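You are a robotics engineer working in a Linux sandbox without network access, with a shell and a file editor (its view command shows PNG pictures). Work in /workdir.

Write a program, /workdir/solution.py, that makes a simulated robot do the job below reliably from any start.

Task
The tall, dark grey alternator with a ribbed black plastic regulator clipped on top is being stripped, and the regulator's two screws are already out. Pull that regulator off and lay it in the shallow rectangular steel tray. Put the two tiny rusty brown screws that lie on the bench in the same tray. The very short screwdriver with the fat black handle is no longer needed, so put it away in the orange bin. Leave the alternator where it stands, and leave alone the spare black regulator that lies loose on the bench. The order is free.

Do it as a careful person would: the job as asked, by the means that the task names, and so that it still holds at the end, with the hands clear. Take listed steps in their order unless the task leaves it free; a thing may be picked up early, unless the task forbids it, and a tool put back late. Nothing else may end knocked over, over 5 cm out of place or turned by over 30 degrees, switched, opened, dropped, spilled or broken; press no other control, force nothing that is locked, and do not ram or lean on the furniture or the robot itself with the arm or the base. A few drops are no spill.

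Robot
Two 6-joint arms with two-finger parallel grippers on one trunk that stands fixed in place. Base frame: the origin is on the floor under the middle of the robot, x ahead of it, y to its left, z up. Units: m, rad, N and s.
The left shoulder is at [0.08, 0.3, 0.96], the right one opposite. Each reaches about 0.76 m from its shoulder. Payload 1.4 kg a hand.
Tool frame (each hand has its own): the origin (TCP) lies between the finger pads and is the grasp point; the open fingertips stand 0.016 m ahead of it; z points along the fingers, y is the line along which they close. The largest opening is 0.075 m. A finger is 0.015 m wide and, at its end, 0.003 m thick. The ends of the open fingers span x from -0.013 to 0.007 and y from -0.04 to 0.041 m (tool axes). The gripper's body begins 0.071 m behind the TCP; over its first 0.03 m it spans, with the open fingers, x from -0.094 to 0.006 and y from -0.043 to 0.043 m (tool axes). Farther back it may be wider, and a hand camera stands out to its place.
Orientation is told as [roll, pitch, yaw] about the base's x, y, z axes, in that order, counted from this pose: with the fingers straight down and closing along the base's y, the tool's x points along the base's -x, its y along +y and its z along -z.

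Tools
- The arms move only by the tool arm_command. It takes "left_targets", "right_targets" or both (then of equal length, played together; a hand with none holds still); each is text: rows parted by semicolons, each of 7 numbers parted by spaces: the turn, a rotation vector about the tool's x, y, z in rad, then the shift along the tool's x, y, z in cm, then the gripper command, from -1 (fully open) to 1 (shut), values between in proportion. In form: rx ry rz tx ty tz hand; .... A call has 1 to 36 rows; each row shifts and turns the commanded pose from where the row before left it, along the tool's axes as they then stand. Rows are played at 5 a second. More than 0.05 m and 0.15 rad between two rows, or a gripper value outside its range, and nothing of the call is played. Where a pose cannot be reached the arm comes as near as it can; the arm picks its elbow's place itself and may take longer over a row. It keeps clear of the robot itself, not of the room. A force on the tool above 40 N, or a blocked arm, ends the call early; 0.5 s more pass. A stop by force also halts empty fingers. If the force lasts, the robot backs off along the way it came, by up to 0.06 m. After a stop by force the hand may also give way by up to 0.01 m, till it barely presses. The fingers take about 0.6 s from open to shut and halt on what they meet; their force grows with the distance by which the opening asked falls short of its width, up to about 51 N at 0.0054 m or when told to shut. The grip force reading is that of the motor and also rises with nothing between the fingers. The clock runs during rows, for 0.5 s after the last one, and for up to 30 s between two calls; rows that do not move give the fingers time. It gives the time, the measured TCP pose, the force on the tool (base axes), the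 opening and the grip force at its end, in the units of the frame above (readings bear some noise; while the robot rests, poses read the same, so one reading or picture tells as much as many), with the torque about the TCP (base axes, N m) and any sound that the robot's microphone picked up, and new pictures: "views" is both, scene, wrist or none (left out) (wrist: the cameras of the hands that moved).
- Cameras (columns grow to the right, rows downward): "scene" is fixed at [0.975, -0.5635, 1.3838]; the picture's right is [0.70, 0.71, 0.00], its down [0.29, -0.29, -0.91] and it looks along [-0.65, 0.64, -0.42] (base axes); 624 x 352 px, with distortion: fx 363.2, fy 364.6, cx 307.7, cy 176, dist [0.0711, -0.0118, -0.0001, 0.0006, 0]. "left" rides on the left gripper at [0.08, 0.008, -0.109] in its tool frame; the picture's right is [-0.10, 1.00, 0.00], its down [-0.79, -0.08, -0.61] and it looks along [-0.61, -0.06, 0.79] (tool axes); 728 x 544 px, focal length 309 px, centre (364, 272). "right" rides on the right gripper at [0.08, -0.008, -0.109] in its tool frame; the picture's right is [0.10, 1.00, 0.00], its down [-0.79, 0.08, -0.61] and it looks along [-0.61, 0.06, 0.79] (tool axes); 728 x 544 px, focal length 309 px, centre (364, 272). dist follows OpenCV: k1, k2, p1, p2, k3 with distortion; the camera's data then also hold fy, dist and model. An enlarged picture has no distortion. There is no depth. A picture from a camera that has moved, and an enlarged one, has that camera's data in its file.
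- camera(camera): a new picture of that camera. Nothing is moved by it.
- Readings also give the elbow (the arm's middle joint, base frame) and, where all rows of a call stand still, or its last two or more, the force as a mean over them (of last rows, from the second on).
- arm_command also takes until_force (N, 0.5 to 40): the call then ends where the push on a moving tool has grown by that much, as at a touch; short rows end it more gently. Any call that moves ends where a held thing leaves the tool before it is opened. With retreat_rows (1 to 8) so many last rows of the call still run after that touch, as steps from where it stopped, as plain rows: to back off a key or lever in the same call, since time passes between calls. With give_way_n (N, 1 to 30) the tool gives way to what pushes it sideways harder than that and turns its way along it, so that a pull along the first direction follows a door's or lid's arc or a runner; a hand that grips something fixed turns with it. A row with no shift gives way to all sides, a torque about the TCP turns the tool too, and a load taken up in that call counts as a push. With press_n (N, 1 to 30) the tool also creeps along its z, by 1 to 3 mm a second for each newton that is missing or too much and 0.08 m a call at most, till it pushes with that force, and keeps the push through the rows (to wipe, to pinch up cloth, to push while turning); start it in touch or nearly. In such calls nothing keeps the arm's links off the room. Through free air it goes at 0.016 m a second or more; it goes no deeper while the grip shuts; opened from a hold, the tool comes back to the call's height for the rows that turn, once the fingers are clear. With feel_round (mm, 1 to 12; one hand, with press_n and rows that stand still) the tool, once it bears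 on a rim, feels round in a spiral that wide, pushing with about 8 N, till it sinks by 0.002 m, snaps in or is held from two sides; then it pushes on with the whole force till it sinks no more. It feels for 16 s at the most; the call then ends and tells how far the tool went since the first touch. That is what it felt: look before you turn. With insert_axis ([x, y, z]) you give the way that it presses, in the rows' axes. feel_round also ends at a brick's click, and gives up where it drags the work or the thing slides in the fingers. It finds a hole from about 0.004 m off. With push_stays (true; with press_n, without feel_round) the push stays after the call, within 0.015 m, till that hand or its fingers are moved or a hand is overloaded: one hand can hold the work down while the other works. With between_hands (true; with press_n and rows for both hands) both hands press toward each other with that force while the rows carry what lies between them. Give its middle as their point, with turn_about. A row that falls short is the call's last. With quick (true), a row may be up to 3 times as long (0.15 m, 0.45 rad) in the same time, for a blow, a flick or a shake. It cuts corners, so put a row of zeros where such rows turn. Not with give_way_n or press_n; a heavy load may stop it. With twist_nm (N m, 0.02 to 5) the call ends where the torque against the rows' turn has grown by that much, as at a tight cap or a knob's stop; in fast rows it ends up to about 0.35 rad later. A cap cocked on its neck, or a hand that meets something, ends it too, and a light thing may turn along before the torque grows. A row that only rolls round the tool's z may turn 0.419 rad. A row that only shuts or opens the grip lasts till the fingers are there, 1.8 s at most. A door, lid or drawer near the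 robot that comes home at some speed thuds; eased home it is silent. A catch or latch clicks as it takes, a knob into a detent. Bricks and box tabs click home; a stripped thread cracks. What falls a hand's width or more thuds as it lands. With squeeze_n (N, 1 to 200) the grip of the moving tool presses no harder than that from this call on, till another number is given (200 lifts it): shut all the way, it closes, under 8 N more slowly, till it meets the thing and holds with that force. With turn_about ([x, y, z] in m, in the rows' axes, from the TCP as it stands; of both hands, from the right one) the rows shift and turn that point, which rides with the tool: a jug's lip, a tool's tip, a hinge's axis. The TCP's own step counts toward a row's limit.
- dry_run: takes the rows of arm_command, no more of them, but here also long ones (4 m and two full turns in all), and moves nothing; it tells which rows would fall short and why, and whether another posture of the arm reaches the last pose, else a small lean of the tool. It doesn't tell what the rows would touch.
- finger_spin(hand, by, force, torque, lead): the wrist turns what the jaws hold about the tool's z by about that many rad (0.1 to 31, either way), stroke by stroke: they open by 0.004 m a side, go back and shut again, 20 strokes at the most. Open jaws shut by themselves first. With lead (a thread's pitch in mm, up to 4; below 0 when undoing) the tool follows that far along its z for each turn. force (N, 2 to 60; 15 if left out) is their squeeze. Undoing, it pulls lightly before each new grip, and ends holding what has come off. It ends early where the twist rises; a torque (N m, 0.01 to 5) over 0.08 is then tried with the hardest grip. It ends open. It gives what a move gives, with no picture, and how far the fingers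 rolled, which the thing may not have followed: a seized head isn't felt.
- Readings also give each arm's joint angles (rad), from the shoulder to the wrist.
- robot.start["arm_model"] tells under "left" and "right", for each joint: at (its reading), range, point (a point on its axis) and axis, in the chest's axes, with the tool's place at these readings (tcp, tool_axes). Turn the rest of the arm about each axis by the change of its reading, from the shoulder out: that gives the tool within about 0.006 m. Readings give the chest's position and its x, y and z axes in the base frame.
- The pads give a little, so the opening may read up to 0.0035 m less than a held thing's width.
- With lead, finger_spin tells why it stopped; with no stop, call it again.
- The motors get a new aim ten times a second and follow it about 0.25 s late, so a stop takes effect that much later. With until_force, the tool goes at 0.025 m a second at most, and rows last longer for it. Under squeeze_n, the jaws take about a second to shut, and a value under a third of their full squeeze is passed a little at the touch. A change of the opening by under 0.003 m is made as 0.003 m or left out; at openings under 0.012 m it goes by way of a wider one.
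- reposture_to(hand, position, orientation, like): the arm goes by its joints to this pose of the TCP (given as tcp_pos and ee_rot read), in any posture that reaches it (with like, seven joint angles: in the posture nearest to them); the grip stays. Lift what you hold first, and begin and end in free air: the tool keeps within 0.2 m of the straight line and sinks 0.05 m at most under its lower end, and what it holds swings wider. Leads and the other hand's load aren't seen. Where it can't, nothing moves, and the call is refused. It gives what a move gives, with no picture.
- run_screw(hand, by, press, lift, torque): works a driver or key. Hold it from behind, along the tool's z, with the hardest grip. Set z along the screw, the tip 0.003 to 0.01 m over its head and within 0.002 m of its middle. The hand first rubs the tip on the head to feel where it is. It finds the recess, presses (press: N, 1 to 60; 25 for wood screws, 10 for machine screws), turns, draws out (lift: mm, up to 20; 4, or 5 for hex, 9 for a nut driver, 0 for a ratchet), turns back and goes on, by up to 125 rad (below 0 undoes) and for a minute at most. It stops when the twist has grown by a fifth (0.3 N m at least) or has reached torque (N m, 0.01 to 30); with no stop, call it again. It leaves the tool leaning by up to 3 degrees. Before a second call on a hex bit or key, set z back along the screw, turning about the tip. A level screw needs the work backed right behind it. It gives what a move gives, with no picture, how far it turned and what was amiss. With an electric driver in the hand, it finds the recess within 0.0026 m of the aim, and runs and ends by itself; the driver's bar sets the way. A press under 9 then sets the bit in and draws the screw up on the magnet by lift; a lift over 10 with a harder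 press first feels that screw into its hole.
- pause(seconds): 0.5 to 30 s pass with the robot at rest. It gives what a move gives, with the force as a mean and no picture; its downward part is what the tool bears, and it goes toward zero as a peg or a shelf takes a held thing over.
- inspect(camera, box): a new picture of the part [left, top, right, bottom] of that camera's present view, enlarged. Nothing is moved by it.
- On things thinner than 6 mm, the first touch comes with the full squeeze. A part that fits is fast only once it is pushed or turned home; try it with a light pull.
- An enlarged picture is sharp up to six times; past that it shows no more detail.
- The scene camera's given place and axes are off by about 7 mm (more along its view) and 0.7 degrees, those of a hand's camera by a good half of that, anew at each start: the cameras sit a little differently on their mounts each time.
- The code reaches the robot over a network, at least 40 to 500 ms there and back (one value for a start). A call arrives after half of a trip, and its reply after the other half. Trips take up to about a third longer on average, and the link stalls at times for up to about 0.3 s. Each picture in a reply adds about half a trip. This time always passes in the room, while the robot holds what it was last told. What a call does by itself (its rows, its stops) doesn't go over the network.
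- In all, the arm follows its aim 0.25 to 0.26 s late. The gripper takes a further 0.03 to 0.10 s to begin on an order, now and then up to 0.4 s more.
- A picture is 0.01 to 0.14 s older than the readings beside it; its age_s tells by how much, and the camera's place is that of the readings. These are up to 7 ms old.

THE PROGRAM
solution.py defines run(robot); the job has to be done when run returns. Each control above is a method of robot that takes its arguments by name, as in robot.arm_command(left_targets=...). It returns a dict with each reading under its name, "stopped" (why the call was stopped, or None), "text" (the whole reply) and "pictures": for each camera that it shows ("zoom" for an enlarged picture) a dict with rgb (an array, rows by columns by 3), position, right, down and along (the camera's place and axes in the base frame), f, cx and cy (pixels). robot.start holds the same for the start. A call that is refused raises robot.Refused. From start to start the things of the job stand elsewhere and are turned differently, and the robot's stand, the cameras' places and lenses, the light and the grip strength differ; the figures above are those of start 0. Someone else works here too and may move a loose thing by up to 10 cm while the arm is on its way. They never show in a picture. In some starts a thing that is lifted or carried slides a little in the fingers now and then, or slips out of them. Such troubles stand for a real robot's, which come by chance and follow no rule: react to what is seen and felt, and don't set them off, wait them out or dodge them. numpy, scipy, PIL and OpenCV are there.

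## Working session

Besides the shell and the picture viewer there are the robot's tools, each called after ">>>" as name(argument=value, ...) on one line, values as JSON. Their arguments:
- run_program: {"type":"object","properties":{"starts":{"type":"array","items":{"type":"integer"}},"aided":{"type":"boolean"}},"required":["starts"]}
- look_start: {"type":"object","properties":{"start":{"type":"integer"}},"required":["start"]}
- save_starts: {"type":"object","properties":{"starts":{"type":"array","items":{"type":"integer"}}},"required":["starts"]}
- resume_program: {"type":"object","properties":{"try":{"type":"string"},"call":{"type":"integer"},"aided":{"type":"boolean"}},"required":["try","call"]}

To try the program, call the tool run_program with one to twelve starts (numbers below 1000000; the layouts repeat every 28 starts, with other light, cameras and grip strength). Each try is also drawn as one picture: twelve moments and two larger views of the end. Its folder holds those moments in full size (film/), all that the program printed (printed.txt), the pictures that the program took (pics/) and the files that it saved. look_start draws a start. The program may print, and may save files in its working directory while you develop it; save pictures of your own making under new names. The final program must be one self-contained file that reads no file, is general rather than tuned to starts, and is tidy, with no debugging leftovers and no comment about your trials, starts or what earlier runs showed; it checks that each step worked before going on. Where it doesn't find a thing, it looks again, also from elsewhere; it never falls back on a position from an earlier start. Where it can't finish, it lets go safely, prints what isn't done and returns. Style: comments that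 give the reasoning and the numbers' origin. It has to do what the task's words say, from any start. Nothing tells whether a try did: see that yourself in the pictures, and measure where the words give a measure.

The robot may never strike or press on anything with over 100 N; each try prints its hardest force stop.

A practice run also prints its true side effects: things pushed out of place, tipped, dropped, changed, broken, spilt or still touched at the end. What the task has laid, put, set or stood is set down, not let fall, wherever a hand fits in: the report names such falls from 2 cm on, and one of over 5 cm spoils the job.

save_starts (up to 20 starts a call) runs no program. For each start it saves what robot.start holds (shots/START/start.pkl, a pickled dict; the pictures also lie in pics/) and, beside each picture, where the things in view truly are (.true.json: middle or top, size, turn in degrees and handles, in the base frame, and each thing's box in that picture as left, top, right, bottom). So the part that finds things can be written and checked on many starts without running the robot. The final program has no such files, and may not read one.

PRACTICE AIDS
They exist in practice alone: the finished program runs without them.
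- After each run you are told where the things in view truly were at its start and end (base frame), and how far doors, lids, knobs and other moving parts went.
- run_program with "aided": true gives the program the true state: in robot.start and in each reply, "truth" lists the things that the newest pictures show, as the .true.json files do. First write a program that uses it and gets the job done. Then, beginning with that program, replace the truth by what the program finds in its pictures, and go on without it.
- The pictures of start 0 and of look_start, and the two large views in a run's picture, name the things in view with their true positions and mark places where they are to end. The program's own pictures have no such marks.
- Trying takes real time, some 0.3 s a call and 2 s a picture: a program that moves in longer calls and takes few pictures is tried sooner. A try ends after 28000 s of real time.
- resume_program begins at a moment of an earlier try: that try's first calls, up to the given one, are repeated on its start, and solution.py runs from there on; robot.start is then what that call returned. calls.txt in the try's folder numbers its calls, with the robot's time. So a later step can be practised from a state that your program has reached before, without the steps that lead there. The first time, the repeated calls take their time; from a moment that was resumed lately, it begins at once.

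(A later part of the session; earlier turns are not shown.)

```bash
cd /workdir; cat src/g_*.py
```

```text
# ---------------------------------------------------------------- finding things
# Shapes are in mm, as measured in calibrated hand pictures.

def mirrored(half):
    return list(half) + [(x, -y, z) for x, y, z in half[::-1]]


def arc(x, y, z, radius, first, last):
    return [(x + radius * np.cos(a), y + radius * np.sin(a), z)
            for a in np.linspace(first, last, 1 + int((last - first) / 15)) * DEG]


def rim(length, width, corner):
    x, y = length / 2 - corner, width / 2 - corner
    loop = mirrored(arc(x, y, 0, corner, 0, 90) + arc(-x, y, 0, corner, 90, 180))
    return loop + loop[:1]


def block(length, width, bottom, top):
    """Points all over a block about the origin."""
    ends = [(-length / 2, length / 2, -width / 2, width / 2, z) for z in (bottom, top)]
    return filled(wedge(*ends), 8) * MM


def alike(pose, other, tolerance):
    """A turn counts by how far it moves a point 50 mm from the origin."""
    return max(distance(pose[:3], other[:3]), 0.05 * abs(wrap(pose[3] - other[3]))) < tolerance


def around(point, radius=0.16):
    """An area that still holds a thing after someone has moved it by 10 cm."""
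    return point[:2] - radius, point[:2] + radius


def showing(views, pose):
    """The nearest few views that have this place in sight."""
    spots = pose[:3] + grid((-0.03, 0, 0.03), (-0.03, 0, 0.03), (0,))
    views = [view for view in views if view.sees(spots).mean() > 0.3]
    return sorted(views, key=lambda v: distance(v.place, pose[:3]) - v.sees(spots).mean())[:5]


def colour_at(views, points):
    """The usual colour that the views show at these points."""
    seen = [sample(v.rgb, v.pixels(points))[v.sees(points) > 0.5] for v in views]
    return np.median(np.concatenate(seen + [[(128, 128, 128)]]), 0)


class Thing:
    """Something to be found. Its least rating lies between what it gets and what clutter gets."""
    posts = ()  # upright cylinders that it takes up: x, y, radius, bottom and top over the bench
    period = np.pi  # it looks the same after this turn
    chart_step = 2 * MM

    def candidates(self, views, chart, room, last):
        """Poses with their ratings: a sweep over all places and yaws, then a fit of the best."""
        guesses = self.sweep(views, chart, room.bench + self.height) + ([] if last is None else [last])
        found = []
        for pose in guesses:
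            best = showing([view for view in views if not room.hidden(view, pose)], pose)
            if best:
                pose, rating = self.fit(best, pose)
                found.append((pose, rating - self.doubt(pose, room)))
        return found

    def doubt(self, pose, room):
        """What speaks against this pose, as so much less rating."""
        return 0

    def find(self, views, area, room, proof=1.0):
        """The poses in this area at which the thing seems to be, the likeliest first."""
        last, found = room.poses.get(self), []
        for pose, rating in self.candidates(views, Chart(*area, self.chart_step), room, last):
            ahead = 0 if last is None else last[3]
            pose = posed(pose, ahead + wrap(pose[3] - ahead, self.period), *pose[4:])
            # Where it was before, less proof will do.
            unmoved = last is not None and alike(pose, last, 0.012)
            if room.inland(pose) > -0.015:
                found.append((rating * (1.5 if unmoved else 1), pose))
        found.sort(key=lambda entry: -entry[0])
        log('  find', self.name, len(views), ' | '.join('%.2f %s %s' % (r, np.round(p[:3] * 1e3).astype(int), np.round(p[3:] / DEG).astype(int)) for r, p in found[:3]))
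        return [pose for rating, pose in found if rating > proof * self.least_rating]


class EdgedThing(Thing):
    """A thing that is known by its edges and by a colour."""
    least_rating = 0.15
    rises, pitches, rolls, yaw_step = (0,), (0,), (0,), 4 * DEG  # how the sweep lays it
    steps = posed((2 * MM, 2 * MM, 0), 2 * DEG)  # how the fit moves it

    def sweep(self, views, chart, z):
        field = functools.cache(lambda level: chart.edges(views, z + level))

        def rate(pose):
            points = placed(self.outline.points, pose)
            tx, ty, tz = turned(self.outline.tangents, pose).T
            levels = np.round((points[:, 2] - z) / 0.006) * 0.006
            weights = np.array([tx * tx - ty * ty, -2 * tx * ty])  # 0 for upright edges
            return sum(chart.correlate(field(level)[..., i], points[levels == level],
                                       weights[i, levels == level])
                       for level in set(levels[np.abs(tz) < 0.9]) for i in (0, 1))

        poses = grid([0], [0], np.add(z, self.rises), np.arange(0, self.period, self.yaw_step),
                     self.pitches, self.rolls)
        return [pose for pose in chart.best_poses(rate, poses, 30)
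                if self.has_colour(showing(views, pose), pose)][:5]

    def fit(self, views, pose):
        """The nearest pose whose edges lie on those in the pictures, and how well they do."""
        for blur in (2, 1):
            pose, rating = climb(lambda p: self.outline.match(views, p, blur), pose,
                                 self.steps * blur / 2, 3)
        # Stripes and clutter match just as well a little to the side; the thing itself does not.
        aside = [posed(point, *pose[3:]) for point in placed(grid((-7, 7), (-7, 7), (0,)) * MM, pose)]
        return pose, rating - max(0, self.outline.match(views, aside, 1).mean())


class Container(EdgedThing):
    """Known by the outer and the inner edge of its rim."""
    floor = 0.003  # over the bench

    def __init__(self, name, length, width, height, wall, corner, has_colour):
        rims = [rim(length - 2 * d, width - 2 * d, max(0, corner - d)) for d in (0, wall)]
        self.outline = Outline([np.array(line) * MM for line in rims], 4 * MM)
        self.name, self.has_colour = name, has_colour
        self.size, self.height = np.array([length, width]) * MM, height * MM

    def way_in(self, stance):
        return raised(stance, self.height + CLEAR + DROOP)


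def is_black(views, points):
    colour = colour_at(views, points)
    return colour.max() < 130 and np.ptp(colour) < 30


def is_grey(views, pose):
    colour = colour_at(views, placed(grid((-50, 0, 50), (-30, 0, 30), (0,)) * MM, pose))
    return colour.min() > 0.65 * colour.max()


def is_orange(views, pose):
    red, green, blue = colour_at(views, placed(grid((-60, 0, 60), (-30, 0, 30), (0,)) * MM, pose))
    return red > 2 * blue and green > 1.3 * blue and green > 0.3 * red


TRAY = Container("steel tray", 149, 100, 21, 2, 10, is_grey)
BIN = Container("orange bin", 166, 99, 68, 2.5, 0, is_orange)


# ---------------------------------------------------------------- the parts to be put away

class Part(Thing):
    """A thing to be picked up. It has: body, points all over it; grips, each an opening of the
    fingers and points on it that they may go round, the best grip first; widths, what a good grip
    may read; box, where it belongs; and places, the options (cost, x, y, heading) for its middle
    in that box."""
    squeeze = 200  # N: no limit
    depth = 0.006  # the fingertips go so far below the point of the grip
    lift_speed = 0.05

    def grasps(self, pose, points, bearing):
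        """Options (cost, stance) across the long axis; a loose thing lines up as the jaws shut.
        Tilted, the fingers get in between a thing and a wall."""
        options = []
        for flip, askew, tilt in grid((0, 180), np.arange(-40, 41, 10), np.arange(-30, 31, 15)) * DEG:
            heading, roll = wrap(pose[3] + flip + askew), np.cos(flip) * pose[5] + tilt
            if abs(wrap(heading - bearing)) < 110 * DEG:
                cost = 0.03 * abs(askew) + 0.01 * abs(tilt) + 0.004 * abs(roll)
                options += [(cost + 0.01 * abs(lean - 30 * DEG) + 0.2 * distance(point, points.mean(0)),
                             self.stance_at(at, heading, lean, roll))
                            for point, at in zip(points, placed(points, pose))
                            for lean in np.arange(6, 63, 4) * DEG]
        return options

    def stance_at(self, point, heading, lean, tilt=0):
        return backed_off(posed(point, heading, lean, tilt), -self.depth / max(np.cos(lean), 0.7))

    def way_in(self, stance):
        return backed_off(stance, 0.04)


class Screw(Part):
    """A 10 mm head on a short shank, known by its colour; it mostly stands on the shank."""
    name, height, least_rating, chart_step = "screw", 0.008, 0.6, MM
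    body, posts = block(10, 10, -8, 4), np.array([(0, 0, 6, 0, 16)]) * MM
    grips, widths, squeeze, box = [(0.024, None)], (0.002, 0.014), 30, TRAY
    # At the tray's near end, which leaves the rest of it to the regulator.
    places = [(0.1 * abs(x + 0.047) + 0.1 * abs(abs(y) - 0.02) + 0.004 * abs(heading), x, y, heading)
              for x, y, heading in grid(np.arange(-55, -34, 4) * MM, np.arange(-28, 29, 4) * MM,
                                        np.arange(-30, 41, 10) * DEG)]

    @staticmethod
    def rustiness(colours, step):
        """1 where a chart shows a screw's colour: darker and yellower than what is round it, with
        red over green over blue by some 10 % each. Leads, bin and copper are far more vivid."""
        own = np.log(cv2.GaussianBlur(colours, (0, 0), 1.2 * MM / step) + 8)
        around = np.log(cv2.medianBlur(colours.astype(np.uint8), 2 * round(0.016 / step) + 1) + 8.0)
        red, yellow = own[..., 0] - own[..., 1], own[..., 1] - own[..., 2]
        cues = [(around - own).mean(2) / 0.25, (yellow - around[..., 1] + around[..., 2]) / 0.035,
                (red + 0.01) / 0.03, (0.24 - red) / 0.06, (0.22 - yellow) / 0.06,
                (0.45 - np.ptp(around, axis=2)) / 0.1]
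        return np.clip(cues, 0, 1).prod(0)

    def candidates(self, views, chart, room, last):
        """Screw-sized rusty spots, but for those on the other things."""
        z = room.bench + self.height
        colours, seen = chart.colours(views, z)
        for colour, shown in zip(colours, seen):  # the black fingers are no background
            colour[~shown] = np.median(colour[shown], 0) if shown.any() else 0
        ranges = [np.linalg.norm(chart.xy - view.place[:2], axis=2) for view in views]
        seen &= np.where(seen, ranges, np.inf).argsort(0).argsort(0) < 4  # the four nearest views
        rust = sum(self.rustiness(colour, chart.step) * shown for colour, shown in zip(colours, seen))
        rust = (rust / min(len(views), 4)).astype(np.float32)
        ring = np.array(arc(0, 0, 0, 13, 0, 345)) * MM
        rating = cv2.GaussianBlur(rust, (0, 0), 2.5 * MM / chart.step)
        rating -= 2 * chart.correlate(rust, ring, 1 / len(ring))
        return [(posed((*chart.xy[i, j], z)), rating[i, j]) for i, j in chart.peaks(rating, 10, 0.006)
                if not room.taken(chart.xy[i, j], but=[self])]

    def grasps(self, pose, points, bearing):
        """From any side; flat fingers get at it under the alternator's overhang."""
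        return [(0.004 * abs(askew) + 0.006 * lean, self.stance_at(pose, bearing + askew, lean))
                for askew, lean in grid(np.arange(-90, 91, 10), np.arange(15, 66, 5)) * DEG]


class Lump(Part):
    """Known as a long black lump on a pale ground; x runs along it, either way round."""
    height, blurs = 0.016, (6 * MM, 3 * MM)

    def __init__(self, *sections):
        """Rounded cross-sections of one half, out to its end: x, half the width, half the height."""
        angles = np.arange(0, 360, 22.5) * DEG
        ring = np.c_[np.cos(angles), np.sin(angles)]
        ring = np.sign(ring) * np.abs(ring) ** 0.85  # a little squarer than a circle
        self.corners = np.array([(end * x, *(point * size)) for x, *size in sections
                                 for end in (-1, 1) for point in ring]) * MM
        length, width = np.ptp(self.corners[:, :2], axis=0) / MM
        self.inside = grid(np.linspace(-0.4, 0.4, 14) * length, (-10, -5, 0, 5, 10), (0,)) * MM
        self.around = Outline([np.array(rim(length + 26, width + 24, 24)) * MM], 3 * MM).points

    def sweep(self, views, chart, z):
        # Inside the lump all views see black, but for one that may have something in its way;
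        # on each side of it some view sees the pale ground.
        colours, seen = chart.colours(views, z)
        light = np.sort(np.log(colours.max(3) + 25) * seen, axis=0)[::-1]
        lightest = np.where(seen.any(0), light[0], np.log(125))
        usual = np.where(seen.sum(0) > 2, light[1 % len(views)], lightest)
        patterns = [(usual, self.inside)] + [(lightest, side) for side in np.array_split(self.around, 4)]

        def rate(pose):
            within, *sides = (chart.correlate(image, turned(points, pose), 1 / len(points))
                              for image, points in patterns)
            return np.min(sides, 0) - within

        return chart.best_poses(rate, grid([0], [0], [z], np.arange(0, np.pi, 8 * DEG), [0], [0]), 10)

    def contrast(self, views, pose, width):
        """At points all round the silhouette: 1 where it is far darker inside than outside."""
        steps = []
        for view in views:
            hull = cv2.convexHull(view.pixels(placed(self.corners, pose)).astype(np.float32))[:, 0]
            hull = np.r_[hull, hull[:1]]
            run = np.r_[0, np.cumsum(np.linalg.norm(np.diff(hull, axis=0), axis=1))]
            loop = np.stack([np.interp(np.arange(60) / 60 * run[-1], run, c) for c in hull.T], 1)
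            outward = unit(np.roll(loop, -1, 0) - np.roll(loop, 1, 0)) @ [[0, -1], [1, 0]]
            gaps = width * view.focal / distance(view.place, pose[:3]) * np.array([0.3, 0.65, 1])
            out, inner = (np.log(sample(view.grey, loop + s * gaps[:, None, None] * outward) + 25)
                          for s in (1, -1))
            steps += list(np.tanh(2 * (out - inner)).mean(0)[sample(view.clear, loop) > 0.5])
        return np.pad(steps, (0, max(0, 45 - len(steps))))  # a glimpse does not count in full

    def fit(self, views, pose):
        for width in self.blurs:
            pose, rating = climb(
                lambda poses: np.array([self.contrast(views, p, width).mean() for p in poses]),
                pose, posed((width / 2, width / 2, 0), width / 0.08), 2)
        return pose, rating


class Screwdriver(Lump):
    """Known by its handle, whose middle is the origin; the thin blade may be at either end."""
    name, least_rating = "screwdriver", 0.45
    body = np.r_[block(62, 26, -16, 16), block(118, 4, -2, 2)]
    posts = np.array([(x, 0, 14 if abs(x) < 30 else 9, 0, 34) for x in range(-54, 55, 12)]) * MM
    grips = [(0.042, grid(np.arange(-12, 13, 6), (-5, 0, 5), (0,)) * MM)]
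    widths, depth, box = (0.021, 0.036), 0.010, BIN
    places = [(0.02 * abs(x + 0.015), x, 0, 0) for x in np.arange(-20, 21, 4) * MM]

    def candidates(self, views, chart, room, last):
        """In the bin it is half hidden, and not darker so much as less orange than the ground."""
        found = super().candidates(views, chart, room, last)
        if BIN in room.poses:
            mouth = placed(BIN.outline.points, room.poses[BIN])
            inside = [view.through(mouth, np.maximum(view.rgb @ np.float32([1.5, 0, -1.5]), 0))
                      for view in views if view.sees(mouth).mean() > 0.5]
            if inside:
                chart = Chart(*around(room.poses[BIN], 0.15), chart.step)
                found += HANDLE.candidates(inside, chart, room, last)
        return found

    def fit(self, views, pose):
        # From some sides it is hidden, or stands against other black things.
        views = sorted(views, key=lambda v: -self.contrast([v], pose, 8 * MM).mean())[:2]
        pose, rating = super().fit(views, pose)
        # Other black things fill a part of this outline; only the handle has no weak stretch.
        weakest = max(np.sort(self.contrast([v], pose, 6 * MM))[:20].mean() for v in views)
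        return pose, min(rating, weakest + 0.1)


class Regulator(EdgedThing, Part):
    """The regulator, right way up on the bench or in the tray. The origin is on its body's top,
    where that is widest; x points to its round cap, which goes over the alternator's shaft."""
    name, height, period, least_rating = "regulator", 0.018, 2 * np.pi, 0.27
    steps = posed((2 * MM, 2 * MM, 1.5 * MM), 2 * DEG)
    posts = np.array([(x, 0, 20, 0, 30) for x in (-8, 15, 40)]) * MM
    grips = [(opening * MM, np.array([point]) * MM)  # by its body, its socket or its cap
             for opening, point in ((58, (2, 0, -5)), (34, (-22, 0, -7)), (48, (47, 0, -8)))]
    widths, box = (0.009, 0.046), TRAY
    places = [(0.1 * abs(x - 0.018) + 0.1 * abs(y) + 0.01 * abs(heading), x, y, heading)
              for x, y, heading in grid(np.arange(-22, 27, 4) * MM, np.arange(-12, 13, 6) * MM,
                                        np.arange(-10, 21, 10) * DEG)]
    edges = [mirrored([(14, 12, 0), (14, 19.3, 0), (0, 21, 0), (-15.3, 11.8, 0), (-15.3, 9.3, 0),
                       (-28, 9.3, 0)]),  # body and socket
             mirrored([(-28, 9.3, 0), (-28, 9.3, -10.5)]),  # the socket's mouth
             mirrored([(11.5, 12, 0.9), (-6.5, 12, 0.9)]),  # the ribbed plate
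             arc(44.5, 0, 11.8, 14, 0, 360),  # the cap, and then two metal strips
             *[[(18, y, 6.8), (30, y, 6.8)] for y in (-6.6, -3.8, 3.8, 6.6)]]
    body = np.r_[block(86, 28, -16, 0) + (0.015, 0, 0), block(24, 24, 0, 12) + (0.044, 0, 0),
                 block(12, 60, -16, -12) + (0.024, 0, 0)]  # with its cap and its two ears

    def __init__(self):
        self.outline = Outline([np.array(line) * MM for line in self.edges], 1.5 * MM)

    def has_colour(self, views, pose):
        return is_black(views, placed(grid((-20, -10, 44), (-5, 5), (0,)) * MM, pose))

    def doubt(self, pose, room):
        """What lay here in the first pictures already is the spare one."""
        views = showing(room.first_views, pose)
        return 1 if views and self.fit(views, pose)[1] > 0.6 * self.least_rating else 0


class MountedRegulator(Regulator):
    """The regulator on the alternator. It is sought at that height, where the spare cannot match."""
    name, height, least_rating, lift_speed = "regulator on the alternator", 0.141, 0.2, 0.025
    posts, doubt, grips, widths = (), Thing.doubt, Regulator.grips[:1], (0.036, 0.046)

    def has_colour(self, views, pose):
        """The alternator's body, under the cap, is about as dark."""
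        under = placed(grid((14, 44, 74), (-30, 0, 30), (-100, -70, -40)) * MM, pose)
        return super().has_colour(views, pose) and is_black(views, under)

    def grasps(self, pose, points, bearing):
        """By the body's two sides, as upright as the arm's reach allows."""
        point = placed([(0.008, 0, -0.010)], pose)[0]
        return [(0.01 * lean, posed(point, wrap(pose[3] + flip), lean, np.cos(flip) * pose[5]))
                for flip, lean in grid((0, 180), np.arange(36, 72, 2)) * DEG]

    def way_in(self, stance):
        """Straight up: the shaft stands 20 mm deep in the cap, and the arm may sag by as much."""
        return raised(stance, 0.048)


class CrookedRegulator(MountedRegulator):
    """If it slips during the pull, its cap comes to lie on top of the shaft."""
    rises, pitches = (0.005,), (12 * DEG,)
    steps = posed((2 * MM, 2 * MM, 1.5 * MM), 2 * DEG, 3 * DEG, 3 * DEG)


class FallenRegulator(Regulator):
    """After a fall it may lean on the tray's rim or on the alternator."""
    name, height, least_rating, steps = "fallen regulator", 0.021, 0.33, CrookedRegulator.steps * 2
    rises, pitches, rolls = (0, 0.012), np.array([-10, 8, 26]) * DEG, np.arange(-50, 51, 25) * DEG
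    yaw_step = 8 * DEG


class UpturnedRegulator(FallenRegulator):
    """Mostly it lands on its back; the origin is then on its underside."""
    edges = [mirrored([(30, 8, 0), (14, 8, 0), (14, 19, 0), (0, 21, 0), (-17, 11.8, 0)]),  # body
             mirrored([(-17, 8, -5.5), (-28, 8, -5.5)]),  # socket
             *[arc(43, 0, 2, radius, 0, 360) for radius in (10.5, 14)],  # the hollow cap
             *[arc(24, y, 1.2, radius, 0, 360) for y in (-23, 23) for radius in (3, 6.5)]]  # bushes
    body = (0, 0, -0.016) - Regulator.body * (-1, 1, 1)


class Alternator(Thing):
    """Its pose is that of the regulator on it."""
    # Its foot, its drum, the shaft or cap, the regulator's socket, a lug, and four bolts' bosses.
    posts = np.array([(44.5, 0, 55, 0, 30), (44.5, 0, 68, 30, 148), (44.5, 0, 30, 30, 156),
                      (-19, 0, 13, 120, 144), (-39, -38.5, 13, 42, 62), (-24, -31, 15, 42, 62)]
                     + [(44.5 + 70 * np.cos(a), 70 * np.sin(a), 8, 40, 100)
                        for a in np.arange(29, 360, 90) * DEG]) * MM


ALTERNATOR, SCREWS = Alternator(), (Screw(), Screw())
HANDLE, SCREWDRIVER = (kind((25, 13, 15), (33, 7, 8)) for kind in (Lump, Screwdriver))
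SEATED, CROOKED = MountedRegulator(), CrookedRegulator()
REGULATOR, UPTURNED, FALLEN = LOOSE = Regulator(), UpturnedRegulator(), FallenRegulator()
```

```bash
cd /workdir; cat src/h_*.py; cat dev.py; cat t20.py; cat dry.py; cat t9.py; cat exp_slip.py
```

```text
# ---------------------------------------------------------------- keeping clear

CLEAR = 0.012  # what the hand keeps from things: friction takes it up to 7 mm off its path
DROOP = 0.010  # and so much more than that below it


def gap_to(across, above):
    """Distance to an upright prism, from that to its footprint and the height over its top."""
    return np.hypot(np.maximum(across, 0), np.maximum(above, 0)) + np.minimum(np.maximum(across, above), 0)


def outside_box(points, pose, size):
    """How far points lie outside a rectangle on the bench; below 0 inside it."""
    return gap_to(*np.moveaxis(np.abs(in_frame(points, pose)[..., :2]) - np.divide(size, 2), -1, 0))


class Room:
    """The bench and the things on it that the hands have to keep clear of."""

    def __init__(self, bench_spots, views):
        self.bench = float(np.median(bench_spots[:, 2]))
        self.front = float(np.percentile(bench_spots[:, 0], 2))  # its edge, but for stray spots
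        self.first_views = self.views = views  # of the first and of the latest look round
        self.poses = {}  # where each thing was last seen
        self.posts = {}  # the upright cylinders that each takes up: x, y, radius, bottom, top

    def inland(self, point):
        """How far a point is from the bench's edge; below 0 beyond it."""
        return point[0] - self.front

    def holds(self, box, part):
        """A thing that leans on the rim is not in; a tenth of its model may seem to, by error."""
        body = placed(part.body, self.poses[part])
        return np.percentile(outside_box(body, self.poses[box], box.size), 90) < 0

    def note(self, thing, pose):
        """What lies in a container goes with it."""
        if isinstance(thing, Container) and thing in self.poses:
            for part in [p for p in self.posts if isinstance(p, Part) and self.holds(thing, p)]:
                self.note(part, moved_along(self.poses[part], self.poses[thing], pose))
        if thing is SEATED:
            self.note(ALTERNATOR, pose)
        self.clear_away(thing)
        self.poses[thing] = pose
        self.posts[thing] = [(*placed([(x, y, 0)], pose)[0, :2], *size) for x, y, *size in thing.posts]

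    def clear_away(self, part):
        for form in LOOSE if part in LOOSE else (part,):
            self.posts.pop(form, None)

    def other_posts(self, but):
        return [post for thing, posts in self.posts.items() if thing not in but for post in posts]

    def taken(self, xy, but):
        return any(distance(xy, (x, y)) < radius + 2 * MM and bottom == 0
                   for x, y, radius, bottom, _ in self.other_posts(but))

    def hidden(self, view, pose):
        """Does the line of sight to this place go through the alternator's body?"""
        if ALTERNATOR not in self.posts:
            return False
        x, y, radius, bottom, top = self.posts[ALTERNATOR][1]
        line = np.linspace(pose[:3], view.place, 40) - (x, y, self.bench)
        return np.any((np.hypot(line[:, 0], line[:, 1]) < 0.8 * radius)
                      & (line[:, 2] > bottom) & (line[:, 2] < top - bottom))

    def clearance(self, stance, shape, but=()):
        """The least gap from the things to a hand in this stance; shape: points from its tips."""
        points = stance[:3] + shape @ tool_axes(stance).T
        height = points[:, 2] - self.bench
        gaps = [gap_to(np.hypot(points[:, 0] - x, points[:, 1] - y) - radius,
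                       np.maximum(height - top, bottom - height))
                for x, y, radius, bottom, top in self.other_posts(but)
                if np.hypot(stance[0] - x, stance[1] - y) < 0.2 + radius]
        gaps += [gap_to(np.abs(outside_box(points, self.poses[box], box.size) + 1.5 * MM) - 1.5 * MM,
                        height - box.height) for box in (TRAY, BIN) if box in self.poses]
        # Only the fingers go to the bench; the camera may dip below it, 2 cm short of its edge.
        gaps.append(gap_to(self.front - 0.02 - points[:, 0], height)[shape[:, 2] < -0.08])
        return min(gap.min() for gap in gaps)

    def best_stance(self, hands, options, shape, way_in, but=()):
        """Of (cost, stance) options, one in the hands' reach with room all along the way in, or
        None. A cost counts like so much less room."""
        best, top = None, -np.inf
        for cost, stance in sorted(options, key=lambda option: option[0]):
            if CLEAR - cost <= top:
                break
            room, least, path = CLEAR, max(MM, top + cost), np.linspace(stance, way_in(stance), 5)
            for point in path:
                room = min(room, self.clearance(point, shape, but)) if room > least else room
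            if room > least and all(hand.reaches(end) for hand in hands for end in path[[-1, 0]]):
                best, top = stance, room - cost
        log('  stance', hands[0].side, None if best is None else (np.r_[best[:3] * 1e3, best[3:] / DEG], 'room %.1f' % (self.clearance(best, shape, but) * 1e3)))
        return best

    def route(self, hand, goal, shape):
        """Stances between which straight moves are clear, by an A* search on a lattice along the
        direct way. A load stays low and over the bench if it can, so that a slip does no harm."""
        start = hand.stance
        ends = [(end, self.clearance(raised(end, -DROOP), shape)) for end in (start, goal)]

        def clear(stance):  # from a tight end the way has to lead out into the open
            needed = min(CLEAR, *(gap + 0.3 * distance(end[:3], stance[:3]) for end, gap in ends))
            return self.clearance(raised(stance, -DROOP), shape) > needed - 3 * MM

        def risk(stance):
            if hand.load is None:
                return 0
            inland = self.inland(stance[:3] + tool_axes(stance) @ hand.load.middle)
            return max(0, stance[2] - max(start[2], goal[2])) + 3 * max(0, 0.01 - inland)

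        def count(a, b, spacing):  # a turn counts by how far it swings the hand's body
            return 1 + int(np.linalg.norm((b - a) * [1, 1, 1, 0.06, 0.1, 0.1]) / spacing)

        def straight(a, b):
            return all(map(clear, np.linspace(a, b, 1 + count(a, b, 0.006))[1:-1]))

        if straight(start, goal):
            return [goal]
        origin, last = (0, 0, 0, 0), (count(start, goal, 0.01), 0, 0, 0)
        across = unit(np.cross(UP, goal[:3] - start[:3] + 1e-6))
        steps = np.array([(goal - start) / last[0], posed(0.01 * across), posed(0.01 * UP),
                          posed((0, 0, 0), 15 * DEG)])
        queue, parents = [(0, 0, origin, None)], {}
        while last not in parents:
            if not queue or len(parents) > 30000:
                raise Trouble(f"the {hand.side} hand finds no clear way")
            _, cost, node, parent = heapq.heappop(queue)
            if node in parents:
                continue
            parents[node], stance = parent, start + node @ steps
            if node != origin and not (stance[2] > min(start[2], goal[2]) - MM and clear(stance)
                                       and hand.motor_pose(stance)):
                continue
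            cost += 1 + risk(stance) / 0.01
            for new in node + np.r_[np.eye(4, dtype=int), -np.eye(4, dtype=int)]:
                if -3 <= new[0] <= last[0] + 3 and abs(new[3]) <= 4:  # estimate tripled, for speed
                    heapq.heappush(queue, (cost + 3 * np.abs(new - last).sum(), cost, tuple(new), node))
        nodes = [last]
        while nodes[0] != origin:
            nodes.insert(0, parents[nodes[0]])
        stances, corners = start + nodes @ steps, [0]
        while corners[-1] < len(nodes) - 1:
            corners.append(next(i for i in range(len(nodes) - 1, corners[-1], -1)
                                if i == corners[-1] + 1 or straight(stances[corners[-1]], stances[i])))
        log('  route', len(parents), len(corners) - 1)
        return list(stances[corners[1:]])

    def bare_bench(self, chart):
        """Where the chart shows bare bench: pale, grey and without lines, such as a lead's or the
        front edge's. Dirt has no direction and does not count."""
        colours, seen = chart.colours(self.views, self.bench)
        colour = (colours * seen[..., None]).sum(0) / np.maximum(seen.sum(0), 1)[..., None]
        colour = cv2.GaussianBlur(colour.astype(np.float32), (0, 0), 2 * MM / chart.step)
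        lines = cv2.GaussianBlur(chart.edges(self.views, self.bench), (0, 0), 3 * MM / chart.step)
        pale = colour.min(2) > np.maximum(0.7 * colour.max(2), 0.4 * np.percentile(colour, 85))
        return pale & (np.linalg.norm(lines, axis=2) < 0.27)
import pickle
np.set_printoptions(linewidth=170,suppress=True,precision=1)
LOGF=[]
def log(*a):
    if not LOGF: LOGF.append(open('log.txt','w'))
    print(*a,file=LOGF[0],flush=True)
def pack(v): return dict(rgb=v.rgb,axes=v.axes,place=v.place,f=v.focal,cx=v.centre[0]+.5,cy=v.centre[1]+.5,clear=v.clear.astype(np.uint8))
def unpack(d):
    v=View(d,d['axes'],d['place']);v.clear=d['clear'].astype(np.float32);return v
def _dev():
    n=[0]
    def wrap_(name):
        f=getattr(Hand,name)
        def g(self,*a,**k):
            v=f(self,*a,**k);n[0]+=1
            pickle.dump(pack(v),open('%s%02d.pkl'%(name,n[0]),'wb'));log('   %s%02d'%(name,n[0]),self.side);return v
        setattr(Hand,name,g)
    wrap_('look');wrap_('zoom')
    ri=Room.__init__
    def init(self,P,views):
        ri(self,P,views);pickle.dump(dict(points=P,bench=self.bench,survey=[pack(v) for v in views],balanced=1),open('data.pkl','wb'))
    Room.__init__=init
if __name__!='__main__': _dev()
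exec(open('t9.py').read())
ims=[]
for run,ns in [('017_start9',(9,10,11))]+[('015_start%d'%s,(9,10,11)) for s in (2,6,10,0,1)]:
    room=getroom(run);log=lambda *a:None
    for t in (TRAY,BIN,SEATED): room.note(t,t.find(room.views,WHOLE_BENCH,room,.7)[0])
    log=print;print(run,ns);vs=looks(run,*ns);c=room.poses[TRAY]+[-.03,.04,0,0,0,0];t0=time.time()
    REGULATOR.find(vs,around(c),room);FALLEN.find(vs,around(c),room);f=UPTURNED.find(vs,around(c),room,.3);print('   %.1fs'%(time.time()-t0))
    if run[-2:] not in('t1','t9','t0') or run[-3:]=='t10':
        for v in vs:
            im=draw(v,[],None,flip=False)
            for q in v.pixels(placed(UPTURNED.outline.points,f[0])) if f else []: cv2.circle(im,(q+.5).astype(int),0,(0,255,0))
            ims.append(im[::-1,::-1][220:500,160:570])
mont(ims,3,'v/a.png',1)
# offline check of planning with a kinematic stand-in for the robot
exec(open('load.py').read())
def setup(f,s):
    D=pickle.load(open(f,'rb'));rb=fake(s);job=Job(rb);P=D['points'];S=[unpack(v) for v in D['survey']]
    P=P[on_bench(P,MM)]
    if 'balanced' not in D:
        for V in(S[:7],S[7:]):
            c=colour_at(V,P)
            for v in V: v.rgb=np.clip(v.rgb*(c.mean()/c),0,255).astype(np.uint8)
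    job.room=Room(P,S)
    for t in (TRAY,BIN,SEATED,SCREWDRIVER,*SCREWS): job.room.note(t,t.find(S,WHOLE_BENCH,job.room,.7)[0])
    for h,m in zip(job.hands,(-1,1)):
        h.home=np.r_[.35,-.3*m,1.07,0,22*DEG,0];h.move(h.home)
    return job
def move(self,stance,speed=0,**o):
    ax=tool_axes(stance);a=self.chain.inverse(stance[:3]-ax@TIP,ax,self.reading.angles)
    if a is None: raise Trouble('no reach')
    self.reading.angles=a;self._st=np.array(stance);return {'stopped':None}
def stub():
    Hand.move=move;Hand.stance=property(lambda s:s._st);Hand.creep=lambda s,st:(move(s,st),np.zeros(3))[1]
    def so(s,o,**k): s.reading.opening=o if o else W[0]
    Hand.set_opening=so;Hand.look=lambda s:1;Hand.zoom=lambda *a:None
    Job.confirm=lambda s,h,t:True
W=[0]
def nofind(): Thing.find=lambda s,v,a,room,proof=1:[room.poses[s]] if s in room.poses else []
if __name__=='__main__':
  stub();s=int(sys.argv[1]);job=setup(sorted(glob.glob(f'runs/*_start{s}/data.pkl'))[-1],s);nofind()
  for w,p in zip((.009,.009,.026,.04),(*SCREWS,SCREWDRIVER,REGULATOR)):
    W[0]=w;t0=time.time();print(job.put_away(p));print('time %.1f'%(time.time()-t0))
  job.park()
exec(open('load.py').read())
def getroom(run):
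    d=pickle.load(open(glob.glob(f'runs/{run}')[0]+'/data.pkl','rb'));vs=[unpack(x) for x in d['survey']]
    r=Room.__new__(Room);P=d['points'];r.bench=d['bench'];r.front=np.percentile(P[:,0],2);r.first_views=r.views=vs;r.poses={};r.posts={}
    return r
def looks(run,*ns): return [unpack(pickle.load(open(glob.glob(f'runs/{run}/[lz]oo[km]{n:02d}.pkl')[0],'rb'))) for n in ns]

# dev: plan.txt lines "name side at_mm [only]" -> let go of that load after so many mm of carrying
def _slip():
    lines=open('/workdir/plan.txt').read().strip().split('\n');open('/workdir/plan.txt','w').write('\n'.join(lines[1:]))
    plan=lines[0].split();print('PLAN',plan);log('PLAN',plan)
    if not plan or plan[0]=='none': return
    name,side,at=plan[0],plan[1],float(plan[2])*MM
    mv=Hand.move;done=[0]
    def move(self,stance,speed=0.12,**o):
        if self.load is not None and self.load.part.name==name and self.side==side and done[0]>=0:
            d=distance(self.stance[:3],stance[:3])
            if done[0]+d>at:
                r=mv(self,self.stance+(stance-self.stance)*(at-done[0])/d,speed,**o);done[0]=-1
                print('DROP at',self.stance[:3]*1e3);log('DROP at',self.stance[:3]*1e3)
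                self.set_opening(min(self.reading.opening+.012,.075));self.robot.pause(seconds=.5)
                return {**r,'stopped':'dev drop'}
            done[0]+=d
        return mv(self,stance,speed,**o)
    Hand.move=move
    if len(plan)>3:
        pa=Job.put_away
        Job.put_away=lambda s,p:pa(s,p) if p.name==name else None
_run=run
def run(robot): _slip();_run(robot)
```

```bash
cd /workdir; cat src/i_*.py
```

```text
# ---------------------------------------------------------------- the job

WHOLE_BENCH = (0.25, -0.6), (0.8, 0.6)  # all that the arms can reach
SPARE = 0.010  # the fingers open by so much to let go
ATTEMPTS = 8  # rounds of looking and acting for one part; the screwdriver needs three at best


def bearing(hand, point):
    return np.arctan2(*(point[:2] - hand.chain.shoulder[:2])[::-1])


class Load:
    """What a hand holds, as points from its fingertips in the tool's axes."""

    def __init__(self, part, body, pose, stance):
        """The jaws have lined the thing up with themselves and centred it, but left its pitch."""
        axes, ahead = tool_axes(stance), np.sign(np.cos(pose[3] - stance[3]))
        self.part, self.flip = part, np.arccos(ahead)
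        self.lean = stance[4] - ahead * pose[4]  # at which it is level
        self.origin = (pose[:3] - stance[:3]) @ axes * (1, 0, 1)
        lined_up = posed(pose, stance[3] + self.flip, pose[4], ahead * stance[5])
        self.points = self.origin + turned(body, lined_up) @ axes
        self.middle = self.points.mean(0)

    def resting(self, x, y, floor, heading, lean):
        """The stance in which it rests on this floor with its middle at x, y."""
        axes = tool_axes(posed((x, y, floor), heading, lean))
        xy = (x, y) - axes[:2] @ self.middle
        return posed((*xy, floor - (self.points @ axes[2]).min()), heading, lean)

    def pose_below(self, stance, bench):
        xy = stance[:2] + tool_axes(stance)[:2] @ self.origin
        return posed((*xy, bench + self.part.height), stance[3] + self.flip)


class Job:
    def __init__(self, robot):
        self.hands = [Hand(robot, side) for side in ("left", "right")]
        self.room = None
        self.laid = set()  # the parts that were set down where they belong and not touched since
        self.mishaps = 0

    def prepare(self):
        """Look over the bench, calibrate the arms on it, and note where things seem to be."""
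        for hand in self.hands:  # up and back from the bench's edge first
            hand.move(posed((0.33, hand.stance[1], hand.chain.points[1, 2] + 0.02), 0, 10 * DEG))
        shots = {hand: survey(hand) for hand in self.hands}
        for hand in self.hands:
            hand.find_fingers(shots[hand])
        spots = calibrate(self.hands, [(hand, *shot) for hand in self.hands for shot in shots[hand]])
        for hand in self.hands:
            grey = colour_at([hand.view(*shot) for shot in shots[hand]], spots)
            # No channel is dimmed, so that overexposed white stays white.
            hand.balance, hand.home = grey.max() / grey, hand.stance
        self.room = Room(spots, [hand.view(*shot) for hand in self.hands for shot in shots[hand]])
        log('bench %.4f' % self.room.bench)
        for thing in (TRAY, BIN, SEATED, SCREWDRIVER, *SCREWS):
            found = thing.find(self.room.views, WHOLE_BENCH, self.room, proof=0.7)
            if found:
                self.room.note(thing, found[0])
        for thing in (SEATED, BIN, TRAY):  # the hands do not go down before these are known
            if thing not in self.room.poses:
                self.locate(thing)

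    # ------------------------------------------------------------ moving

    def hand_for(self, point):
        """The hand that holds something, or else the nearer one; the one on the tray's side
        counts as 12 cm nearer, since most of the work is its own."""
        tray = self.room.poses.get(TRAY, np.zeros(3))
        return min(self.hands, key=lambda hand: (
            hand.load is None,
            distance(hand.chain.shoulder, point[:3]) - 0.12 * (hand.chain.shoulder[1] * tray[1] > 0)))

    @staticmethod
    def shape(hand, opening=0):
        points = gripper_points(max(opening, hand.reading.opening))
        return points if hand.load is None else np.r_[points, hand.load.points]

    def check_hold(self, hand, stopped):
        if hand.load is not None and stopped:
            hand.set_opening(0)  # time for the fingers to shut, if they are empty
        if hand.load is not None and hand.reading.opening < 0.0015:
            load, hand.load = hand.load, None
            self.room.poses[load.part] = load.pose_below(hand.stance, self.room.bench)
            raise Trouble(f"the {load.part.name} slipped out of the fingers")

    def step(self, hand, stance, speed):
        stopped = hand.move(stance, speed)["stopped"]
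        log('   step', hand.side, np.r_[stance[:3] * 1e3, stance[3:] / DEG], (hand.stance - stance)[:3] * 1e3, '%.1f' % (hand.reading.opening * 1e3), hand.reading.force)
        self.check_hold(hand, stopped)
        if stopped:
            raise Trouble(f"the {hand.side} hand was stopped: {stopped}")

    def travel(self, hand, goal):
        for stance in self.room.route(hand, goal, self.shape(hand)):
            self.step(hand, stance, 0.12 if hand.load is None else 0.08)

    def park(self, but=None):
        for hand in self.hands:
            if hand is not but and hand.load is None and distance(hand.stance[:3], hand.home[:3]) > 0.03:
                self.travel(hand, hand.home)

    def go_in(self, hand, stance, start):
        """From the start of the way in to its end, gently; returns what is missing of it."""
        if distance(hand.stance[:2], start[:2]) > 0.004:
            self.step(hand, start, 0.04)
        near = stance + (start - stance) * 0.008 / distance(start[:3], stance[:3])
        stopped = hand.move(near, 0.04, until_force=18)["stopped"]  # friction alone reads up to 15 N
        miss = stance[:3] - hand.stance[:3] if stopped else hand.creep(stance)
        self.check_hold(hand, stopped)
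        return miss

    # ------------------------------------------------------------ looking

    def look_at(self, point):
        """Pictures of a place from three sides, each as steep as the arm's reach allows. The hand
        stays short of the alternator's shaft: the back of the bench is full of tall things."""
        room, hand, views = self.room, self.hand_for(point), []
        farthest = room.posts[ALTERNATOR][0][0] if ALTERNATOR in room.posts else room.front + 0.08
        self.park(but=hand)
        for side in np.array([30, 0, -30]) * DEG * np.sign(hand.stance[1] - point[1]):
            heading = bearing(hand, point) - side
            options = [(0.03 * lean + 0.1 * way + 0.02 * abs(askew),
                        backed_off(posed(point, heading + askew, lean), way))
                       for way, askew, lean in grid((0.11, 0.14, 0.18, 0.22),
                                                    np.arange(-20, 21, 10) * DEG,
                                                    np.arange(10, 61, 5) * DEG)]
            options = [(cost, stance) for cost, stance in options if stance[0] < farthest]
            stance = room.best_stance([hand], options, self.shape(hand, WIDEST),
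                                      lambda s: raised(s, -0.025))
            if stance is not None:
                self.travel(hand, stance)
                if hand.load is None and hand.reading.opening < 0.04:  # they are in the view
                    hand.set_opening(WIDEST)
                views.append(hand.look())
        for box in (TRAY, BIN):
            if views and box in room.poses and distance(room.poses[box][:2], point[:2]) < 0.16:
                for pose in box.find(views, around(room.poses[box], 0.2), room, proof=1.6)[:1]:
                    room.note(box, pose)
        return views

    def spot(self, forms, lead):
        """Look at one place; returns the first of a thing's forms that is there, or None."""
        views = self.look_at(lead)
        for form in forms if views else ():
            for pose in form.find(views, around(lead), self.room)[:1]:
                self.room.note(form, pose)
                return form
        return None

    def leads(self, forms):
        """Places to look at: where the thing was, where a new look round suggests, and the nooks
        that this does not see into."""
        room = self.room
        yield from [room.poses[form] for form in forms if form in room.poses][:1]
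        self.park()
        room.views = [hand.view(*shot) for hand in self.hands if hand.load is None
                      for shot in survey(hand)]
        yield from forms[0].find(room.views, WHOLE_BENCH, room, proof=0.5)[:2]
        nooks = [room.poses[box][:2] for box in (TRAY, BIN) if box in room.poses]
        if ALTERNATOR in room.poses:
            nooks += list(placed(grid((0.04,), (-0.12, 0.12), (0,)), room.poses[ALTERNATOR])[:, :2])
        for xy in nooks:
            yield np.r_[xy, room.bench + forms[0].height]

    def locate(self, *forms):
        """Find a thing in one of the forms that it may have now; returns that form."""
        for lead in self.leads(forms):
            form = self.spot(forms, lead)
            if form:
                return form
        raise Trouble(f"the {forms[0].name} was not found")

    def locate_regulator(self):
        if REGULATOR not in self.room.poses:
            return self.locate(SEATED)
        fell_back = REGULATOR not in self.laid and self.spot([CROOKED], self.room.poses[SEATED])
        return fell_back or self.locate(*LOOSE)

    def moved_box(self, view):
        """A container that this view plainly shows in a new place, or None."""
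        for box in (TRAY, BIN):
            found = box.find([view], around(self.room.poses[box], 0.2), self.room, proof=2)
            if found and not alike(found[0], self.room.poses[box], 0.014):
                return box
        return None

    def confirm(self, hand, thing):
        """A last look from the start of the way in: is the thing still there? So flat a view tells
        little of a small thing's distance, so it only corrects the pose sideways."""
        view, pose = hand.look(), self.room.poses[thing]
        if isinstance(thing, Container):
            found = thing.find([view], around(pose, 0.2), self.room)
            return bool(found) and alike(found[0], pose, 0.008)
        if self.moved_box(view):
            return False
        if isinstance(thing, (Screw, MountedRegulator)):
            view = hand.zoom(view, pose[:3], 0.05)
        ray = unit(pose[:3] - view.place)
        across = unit(np.cross(ray, UP))
        for seen in thing.find([view], around(pose, 0.08), self.room, proof=0.6):
            miss = seen[:3] - pose[:3]
            if np.linalg.norm(np.cross(miss, ray)) < 0.007 and np.linalg.norm(miss) < 0.02:
                log('   sideways %.1f' % (miss @ across * 1e3))
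                self.room.note(thing, pose + posed(miss @ across * across))
                return True
        return False

    def approach(self, hand, thing, plan, way_in):
        """Go to the start of the way in, and again if things have moved; returns the stance."""
        for _ in range(4):
            before = dict(self.room.poses)
            stance = plan()
            if stance is None:
                raise Trouble(f"the {hand.side} hand finds no room at the {thing.name}")
            self.travel(hand, way_in(stance))
            if not self.confirm(hand, thing):
                self.locate(thing)
                if not all(alike(before[t], self.room.poses[t], 0.008) for t in (thing, TRAY, BIN)):
                    continue
                self.park(but=hand)
                self.travel(hand, way_in(stance))
            return moved_along(stance, before[thing], self.room.poses[thing])
        raise Trouble(f"the {thing.name} does not keep still")

    # ------------------------------------------------------------ picking up and laying down

    def way_in(self, form, stance):
        return (BIN if self.room.holds(BIN, form) else form).way_in(stance)

    def grasp(self, hand, form):
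        """The opening and the stance of the grip with the most room, or None."""
        room, pose, found = self.room, self.room.poses[form], []
        but = [ALTERNATOR if isinstance(form, MountedRegulator) else form]
        for rank, (opening, points) in enumerate(form.grips):
            # No wall may come between the fingers, and neither of them below the bench.
            jaws = np.r_[gripper_points(opening), grid((0,), np.linspace(-1, 1, 17) * opening / 2, (0,))]
            options = [(cost, raised(stance, max(0, room.bench + 2 * MM - stance[2]
                                                 + abs(np.sin(stance[5])) * opening / 2)))
                       for cost, stance in form.grasps(pose, points, bearing(hand, pose))]
            stance = room.best_stance([hand], options, jaws, functools.partial(self.way_in, form), but)
            if stance is not None:
                gap = min(room.clearance(stance, jaws, but), CLEAR)
                found.append((gap - 3 * MM * rank, opening, stance))
        return max(found, key=lambda entry: entry[0])[1:] if found else None

    def pick(self, hand, part, form):
        def plan():
            opening, stance = self.grasp(hand, form) or (hand.reading.opening, None)
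            hand.set_opening(opening)
            return stance

        self.park(but=hand)
        stance = self.approach(hand, form, plan, functools.partial(self.way_in, form))
        top, opening = self.way_in(form, stance), hand.reading.opening
        if np.abs(self.go_in(hand, stance, top)).max() > 0.006:
            trouble = "met something"
        else:
            hand.set_opening(0, squeeze_n=form.squeeze)
            log('  grip %.1f' % (hand.reading.opening * 1e3), hand.reading.force)
            trouble = f"shut to {hand.reading.opening / MM:.1f} mm"
            if form.widths[0] < hand.reading.opening < form.widths[1]:
                hand.load = Load(part, form.body, self.room.poses[form], hand.stance)
                self.room.clear_away(part)
                self.laid.discard(part)
                if self.lift(hand, stance, top, form.lift_speed):
                    return
                hand.load, trouble = None, "could not lift"
            hand.set_opening(opening)
        self.step(hand, top, 0.05)
        raise Trouble(f"the fingers {trouble} at the {form.name}")

    def lift(self, hand, stance, top, speed):
        """Straight up if there is room, as the way in may begin beyond the bench's edge."""
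        path = np.linspace(stance, raised(stance, top[2] - stance[2]), 5)
        gaps = [self.room.clearance(point, self.shape(hand)) for point in path]
        if min(gaps) > min(gaps[0], 0.008) - MM and hand.reaches(path[-1]):
            top = path[-1]
        stopped = hand.move(top, speed)["stopped"]
        log('   lift', (hand.stance - top)[:3] * 1e3, '%.1f' % (hand.reading.opening * 1e3), hand.reading.force)
        self.check_hold(hand, stopped)
        return distance(hand.stance[:3], top[:3]) < 0.022

    def let_go(self, hand, stance, top):
        """Lower the load till it rests, open a little, and draw back."""
        if self.go_in(hand, stance, top)[2] < -0.02:
            self.step(hand, top, 0.05)
            raise Trouble(f"the {hand.load.part.name} met something on its way down")
        self.release(hand, top)

    def release(self, hand, top):
        self.room.note(hand.load.part, hand.load.pose_below(hand.stance, self.room.bench))
        hand.load = None
        hand.set_opening(min(hand.reading.opening + SPARE, WIDEST))
        self.step(hand, top, 0.05)

    def leans(self, load):
        """Options (cost, lean) to lay a load down; at another lean it lands on one end."""
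        return [(0.012 * abs(change), load.lean + change) for change in np.arange(-30, 16, 5) * DEG
                if load.lean + change > 0]

    def lay_in(self, hand, box):
        def plan():
            pose, floor = self.room.poses[box], self.room.bench + box.floor
            options = [(cost + more, hand.load.resting(*placed([(x, y, 0)], pose)[0, :2], floor,
                                                       pose[3] + heading, lean))
                       for cost, x, y, heading in hand.load.part.places
                       for more, lean in self.leans(hand.load)]
            shape = self.shape(hand, hand.reading.opening + SPARE)
            for short in (0, 0.005, 0.01):  # where the hand does not fit, it lets go just above
                stance = self.room.best_stance(
                    [hand], [(cost, raised(stance, short)) for cost, stance in options], shape, box.way_in)
                if stance is not None:
                    return stance
            return None

        stance = self.approach(hand, box, plan, box.way_in)
        part = hand.load.part
        self.let_go(hand, stance, box.way_in(stance))
        self.laid.add(part)

    def free_places(self, load, toward):
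        """Options (cost, stance) to lay a load on bare bench, well away from its edge."""
        room, chart, options = self.room, Chart((0.3, -0.3), (0.62, 0.3), 2 * MM), []
        bare = room.bare_bench(chart)
        footprint = grid(np.arange(-15, 40, 3), np.arange(-24, 25, 3), (0,)) * MM
        for heading in np.arange(-50, 51, 10) * DEG:
            covered = 1 - chart.correlate(bare, footprint @ turn([0, 0, -heading]), 1 / len(footprint))
            for i, j in np.argwhere(covered[::2, ::2] < 0.08) * 2:
                point = np.r_[chart.xy[i, j], room.bench]
                inland = room.inland(point)
                if inland > 0.016 and all(outside_box(point, room.poses[box], box.size) > 0
                                          for box in (TRAY, BIN)):
                    cost = (0.05 * covered[i, j] + 0.002 * abs(heading) + 0.3 * max(0, 0.03 - inland)
                            + 0.05 * distance(point[:2], toward[:2]))
                    options += [(cost + 0.01 * abs(lean - load.lean), load.resting(*point, heading, lean))
                                for lean in np.array([26, 32, 38, 44]) * DEG]
        return options

    def lay_on_bench(self, hands, toward):
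        """The first hand lays its load where all these hands reach it."""
        hand, part = hands[0], hands[0].load.part
        for _ in range(3):
            stance = self.room.best_stance(hands, self.free_places(hand.load, toward),
                                           self.shape(hand, part.grips[0][0]), part.way_in)
            if stance is None:
                break
            self.travel(hand, part.way_in(stance))
            moved = self.moved_box(hand.look())
            if not moved:
                return self.let_go(hand, stance, part.way_in(stance))
            self.locate(moved)
        raise Trouble(f"there is no free place for the {part.name}")

    # ------------------------------------------------------------ the steps

    def advance(self, part):
        """Look where the part is and bring it one stage on; True once it is seen in its place."""
        room = self.room
        taker = min(self.hands, key=lambda h: distance(h.chain.shoulder, room.poses[part.box][:3]))
        hand = next((hand for hand in self.hands if hand.load is not None), None)
        if hand is None:
            form = self.locate_regulator() if part is REGULATOR else self.locate(part)
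            inside = room.holds(part.box, form)
            if inside and part in self.laid:
                return True
            hand = next((hand for hand in sorted(self.hands, key=lambda h: h is not taker)
                         if self.grasp(hand, form) is not None), None)
            if hand is None:
                if inside:  # it fell in, and where the fingers cannot set it right
                    return True
                raise Trouble(f"no hand gets at the {form.name}")
            self.pick(hand, part, form)
        if hand is taker:
            self.lay_in(hand, part.box)
        else:  # neither arm reaches both ends of the bench
            self.lay_on_bench([hand, taker], room.poses[part.box])
        return False

    def unload(self, hand):
        """Get rid of a load without letting it fall: on bare bench, or else on what is below."""
        try:
            self.lay_on_bench([hand], hand.stance)
        except Trouble:
            if hand.load is not None:
                top = hand.stance
                hand.move(np.r_[top[:2], self.room.bench, top[3:]], 0.025, until_force=15)
                self.release(hand, top)

    def put_away(self, part):
        """Returns None when it is done, or else what stood in the way."""
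        troubles = []
        for _ in range(ATTEMPTS):
            log('==', part.name)
            try:
                if self.advance(part):
                    return None
            except Trouble as trouble:
                log('TROUBLE', trouble)
                self.mishaps += 1
                troubles.append(str(trouble))
                if troubles.count(troubles[-1]) == (4 if "slipped" in troubles[-1] else 2):
                    break
        for hand in self.hands:
            if hand.load is not None:
                self.unload(hand)
        return troubles[-1] if troubles else "it was not seen there"


def run(robot):
    # The screws go first: they lie on the only free strip of the bench, where the screwdriver
    # changes hands and where a falling regulator would hit them.
    parts = (*SCREWS, SCREWDRIVER, REGULATOR)
    job, undone = Job(robot), dict.fromkeys(parts, "it was not begun")
    try:
        job.prepare()
        for _ in range(2):  # after a mishap all is looked over once more
            for part in parts:
                undone[part] = job.put_away(part)
            if not job.mishaps:
                break
        job.park()
    except (Trouble, robot.Refused) as trouble:
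        print(f"Stopped: {trouble}.")
    for part, reason in undone.items():
        if reason:
            print(f"Not done: the {part.name} into the {part.box.name}: {reason}.")
```

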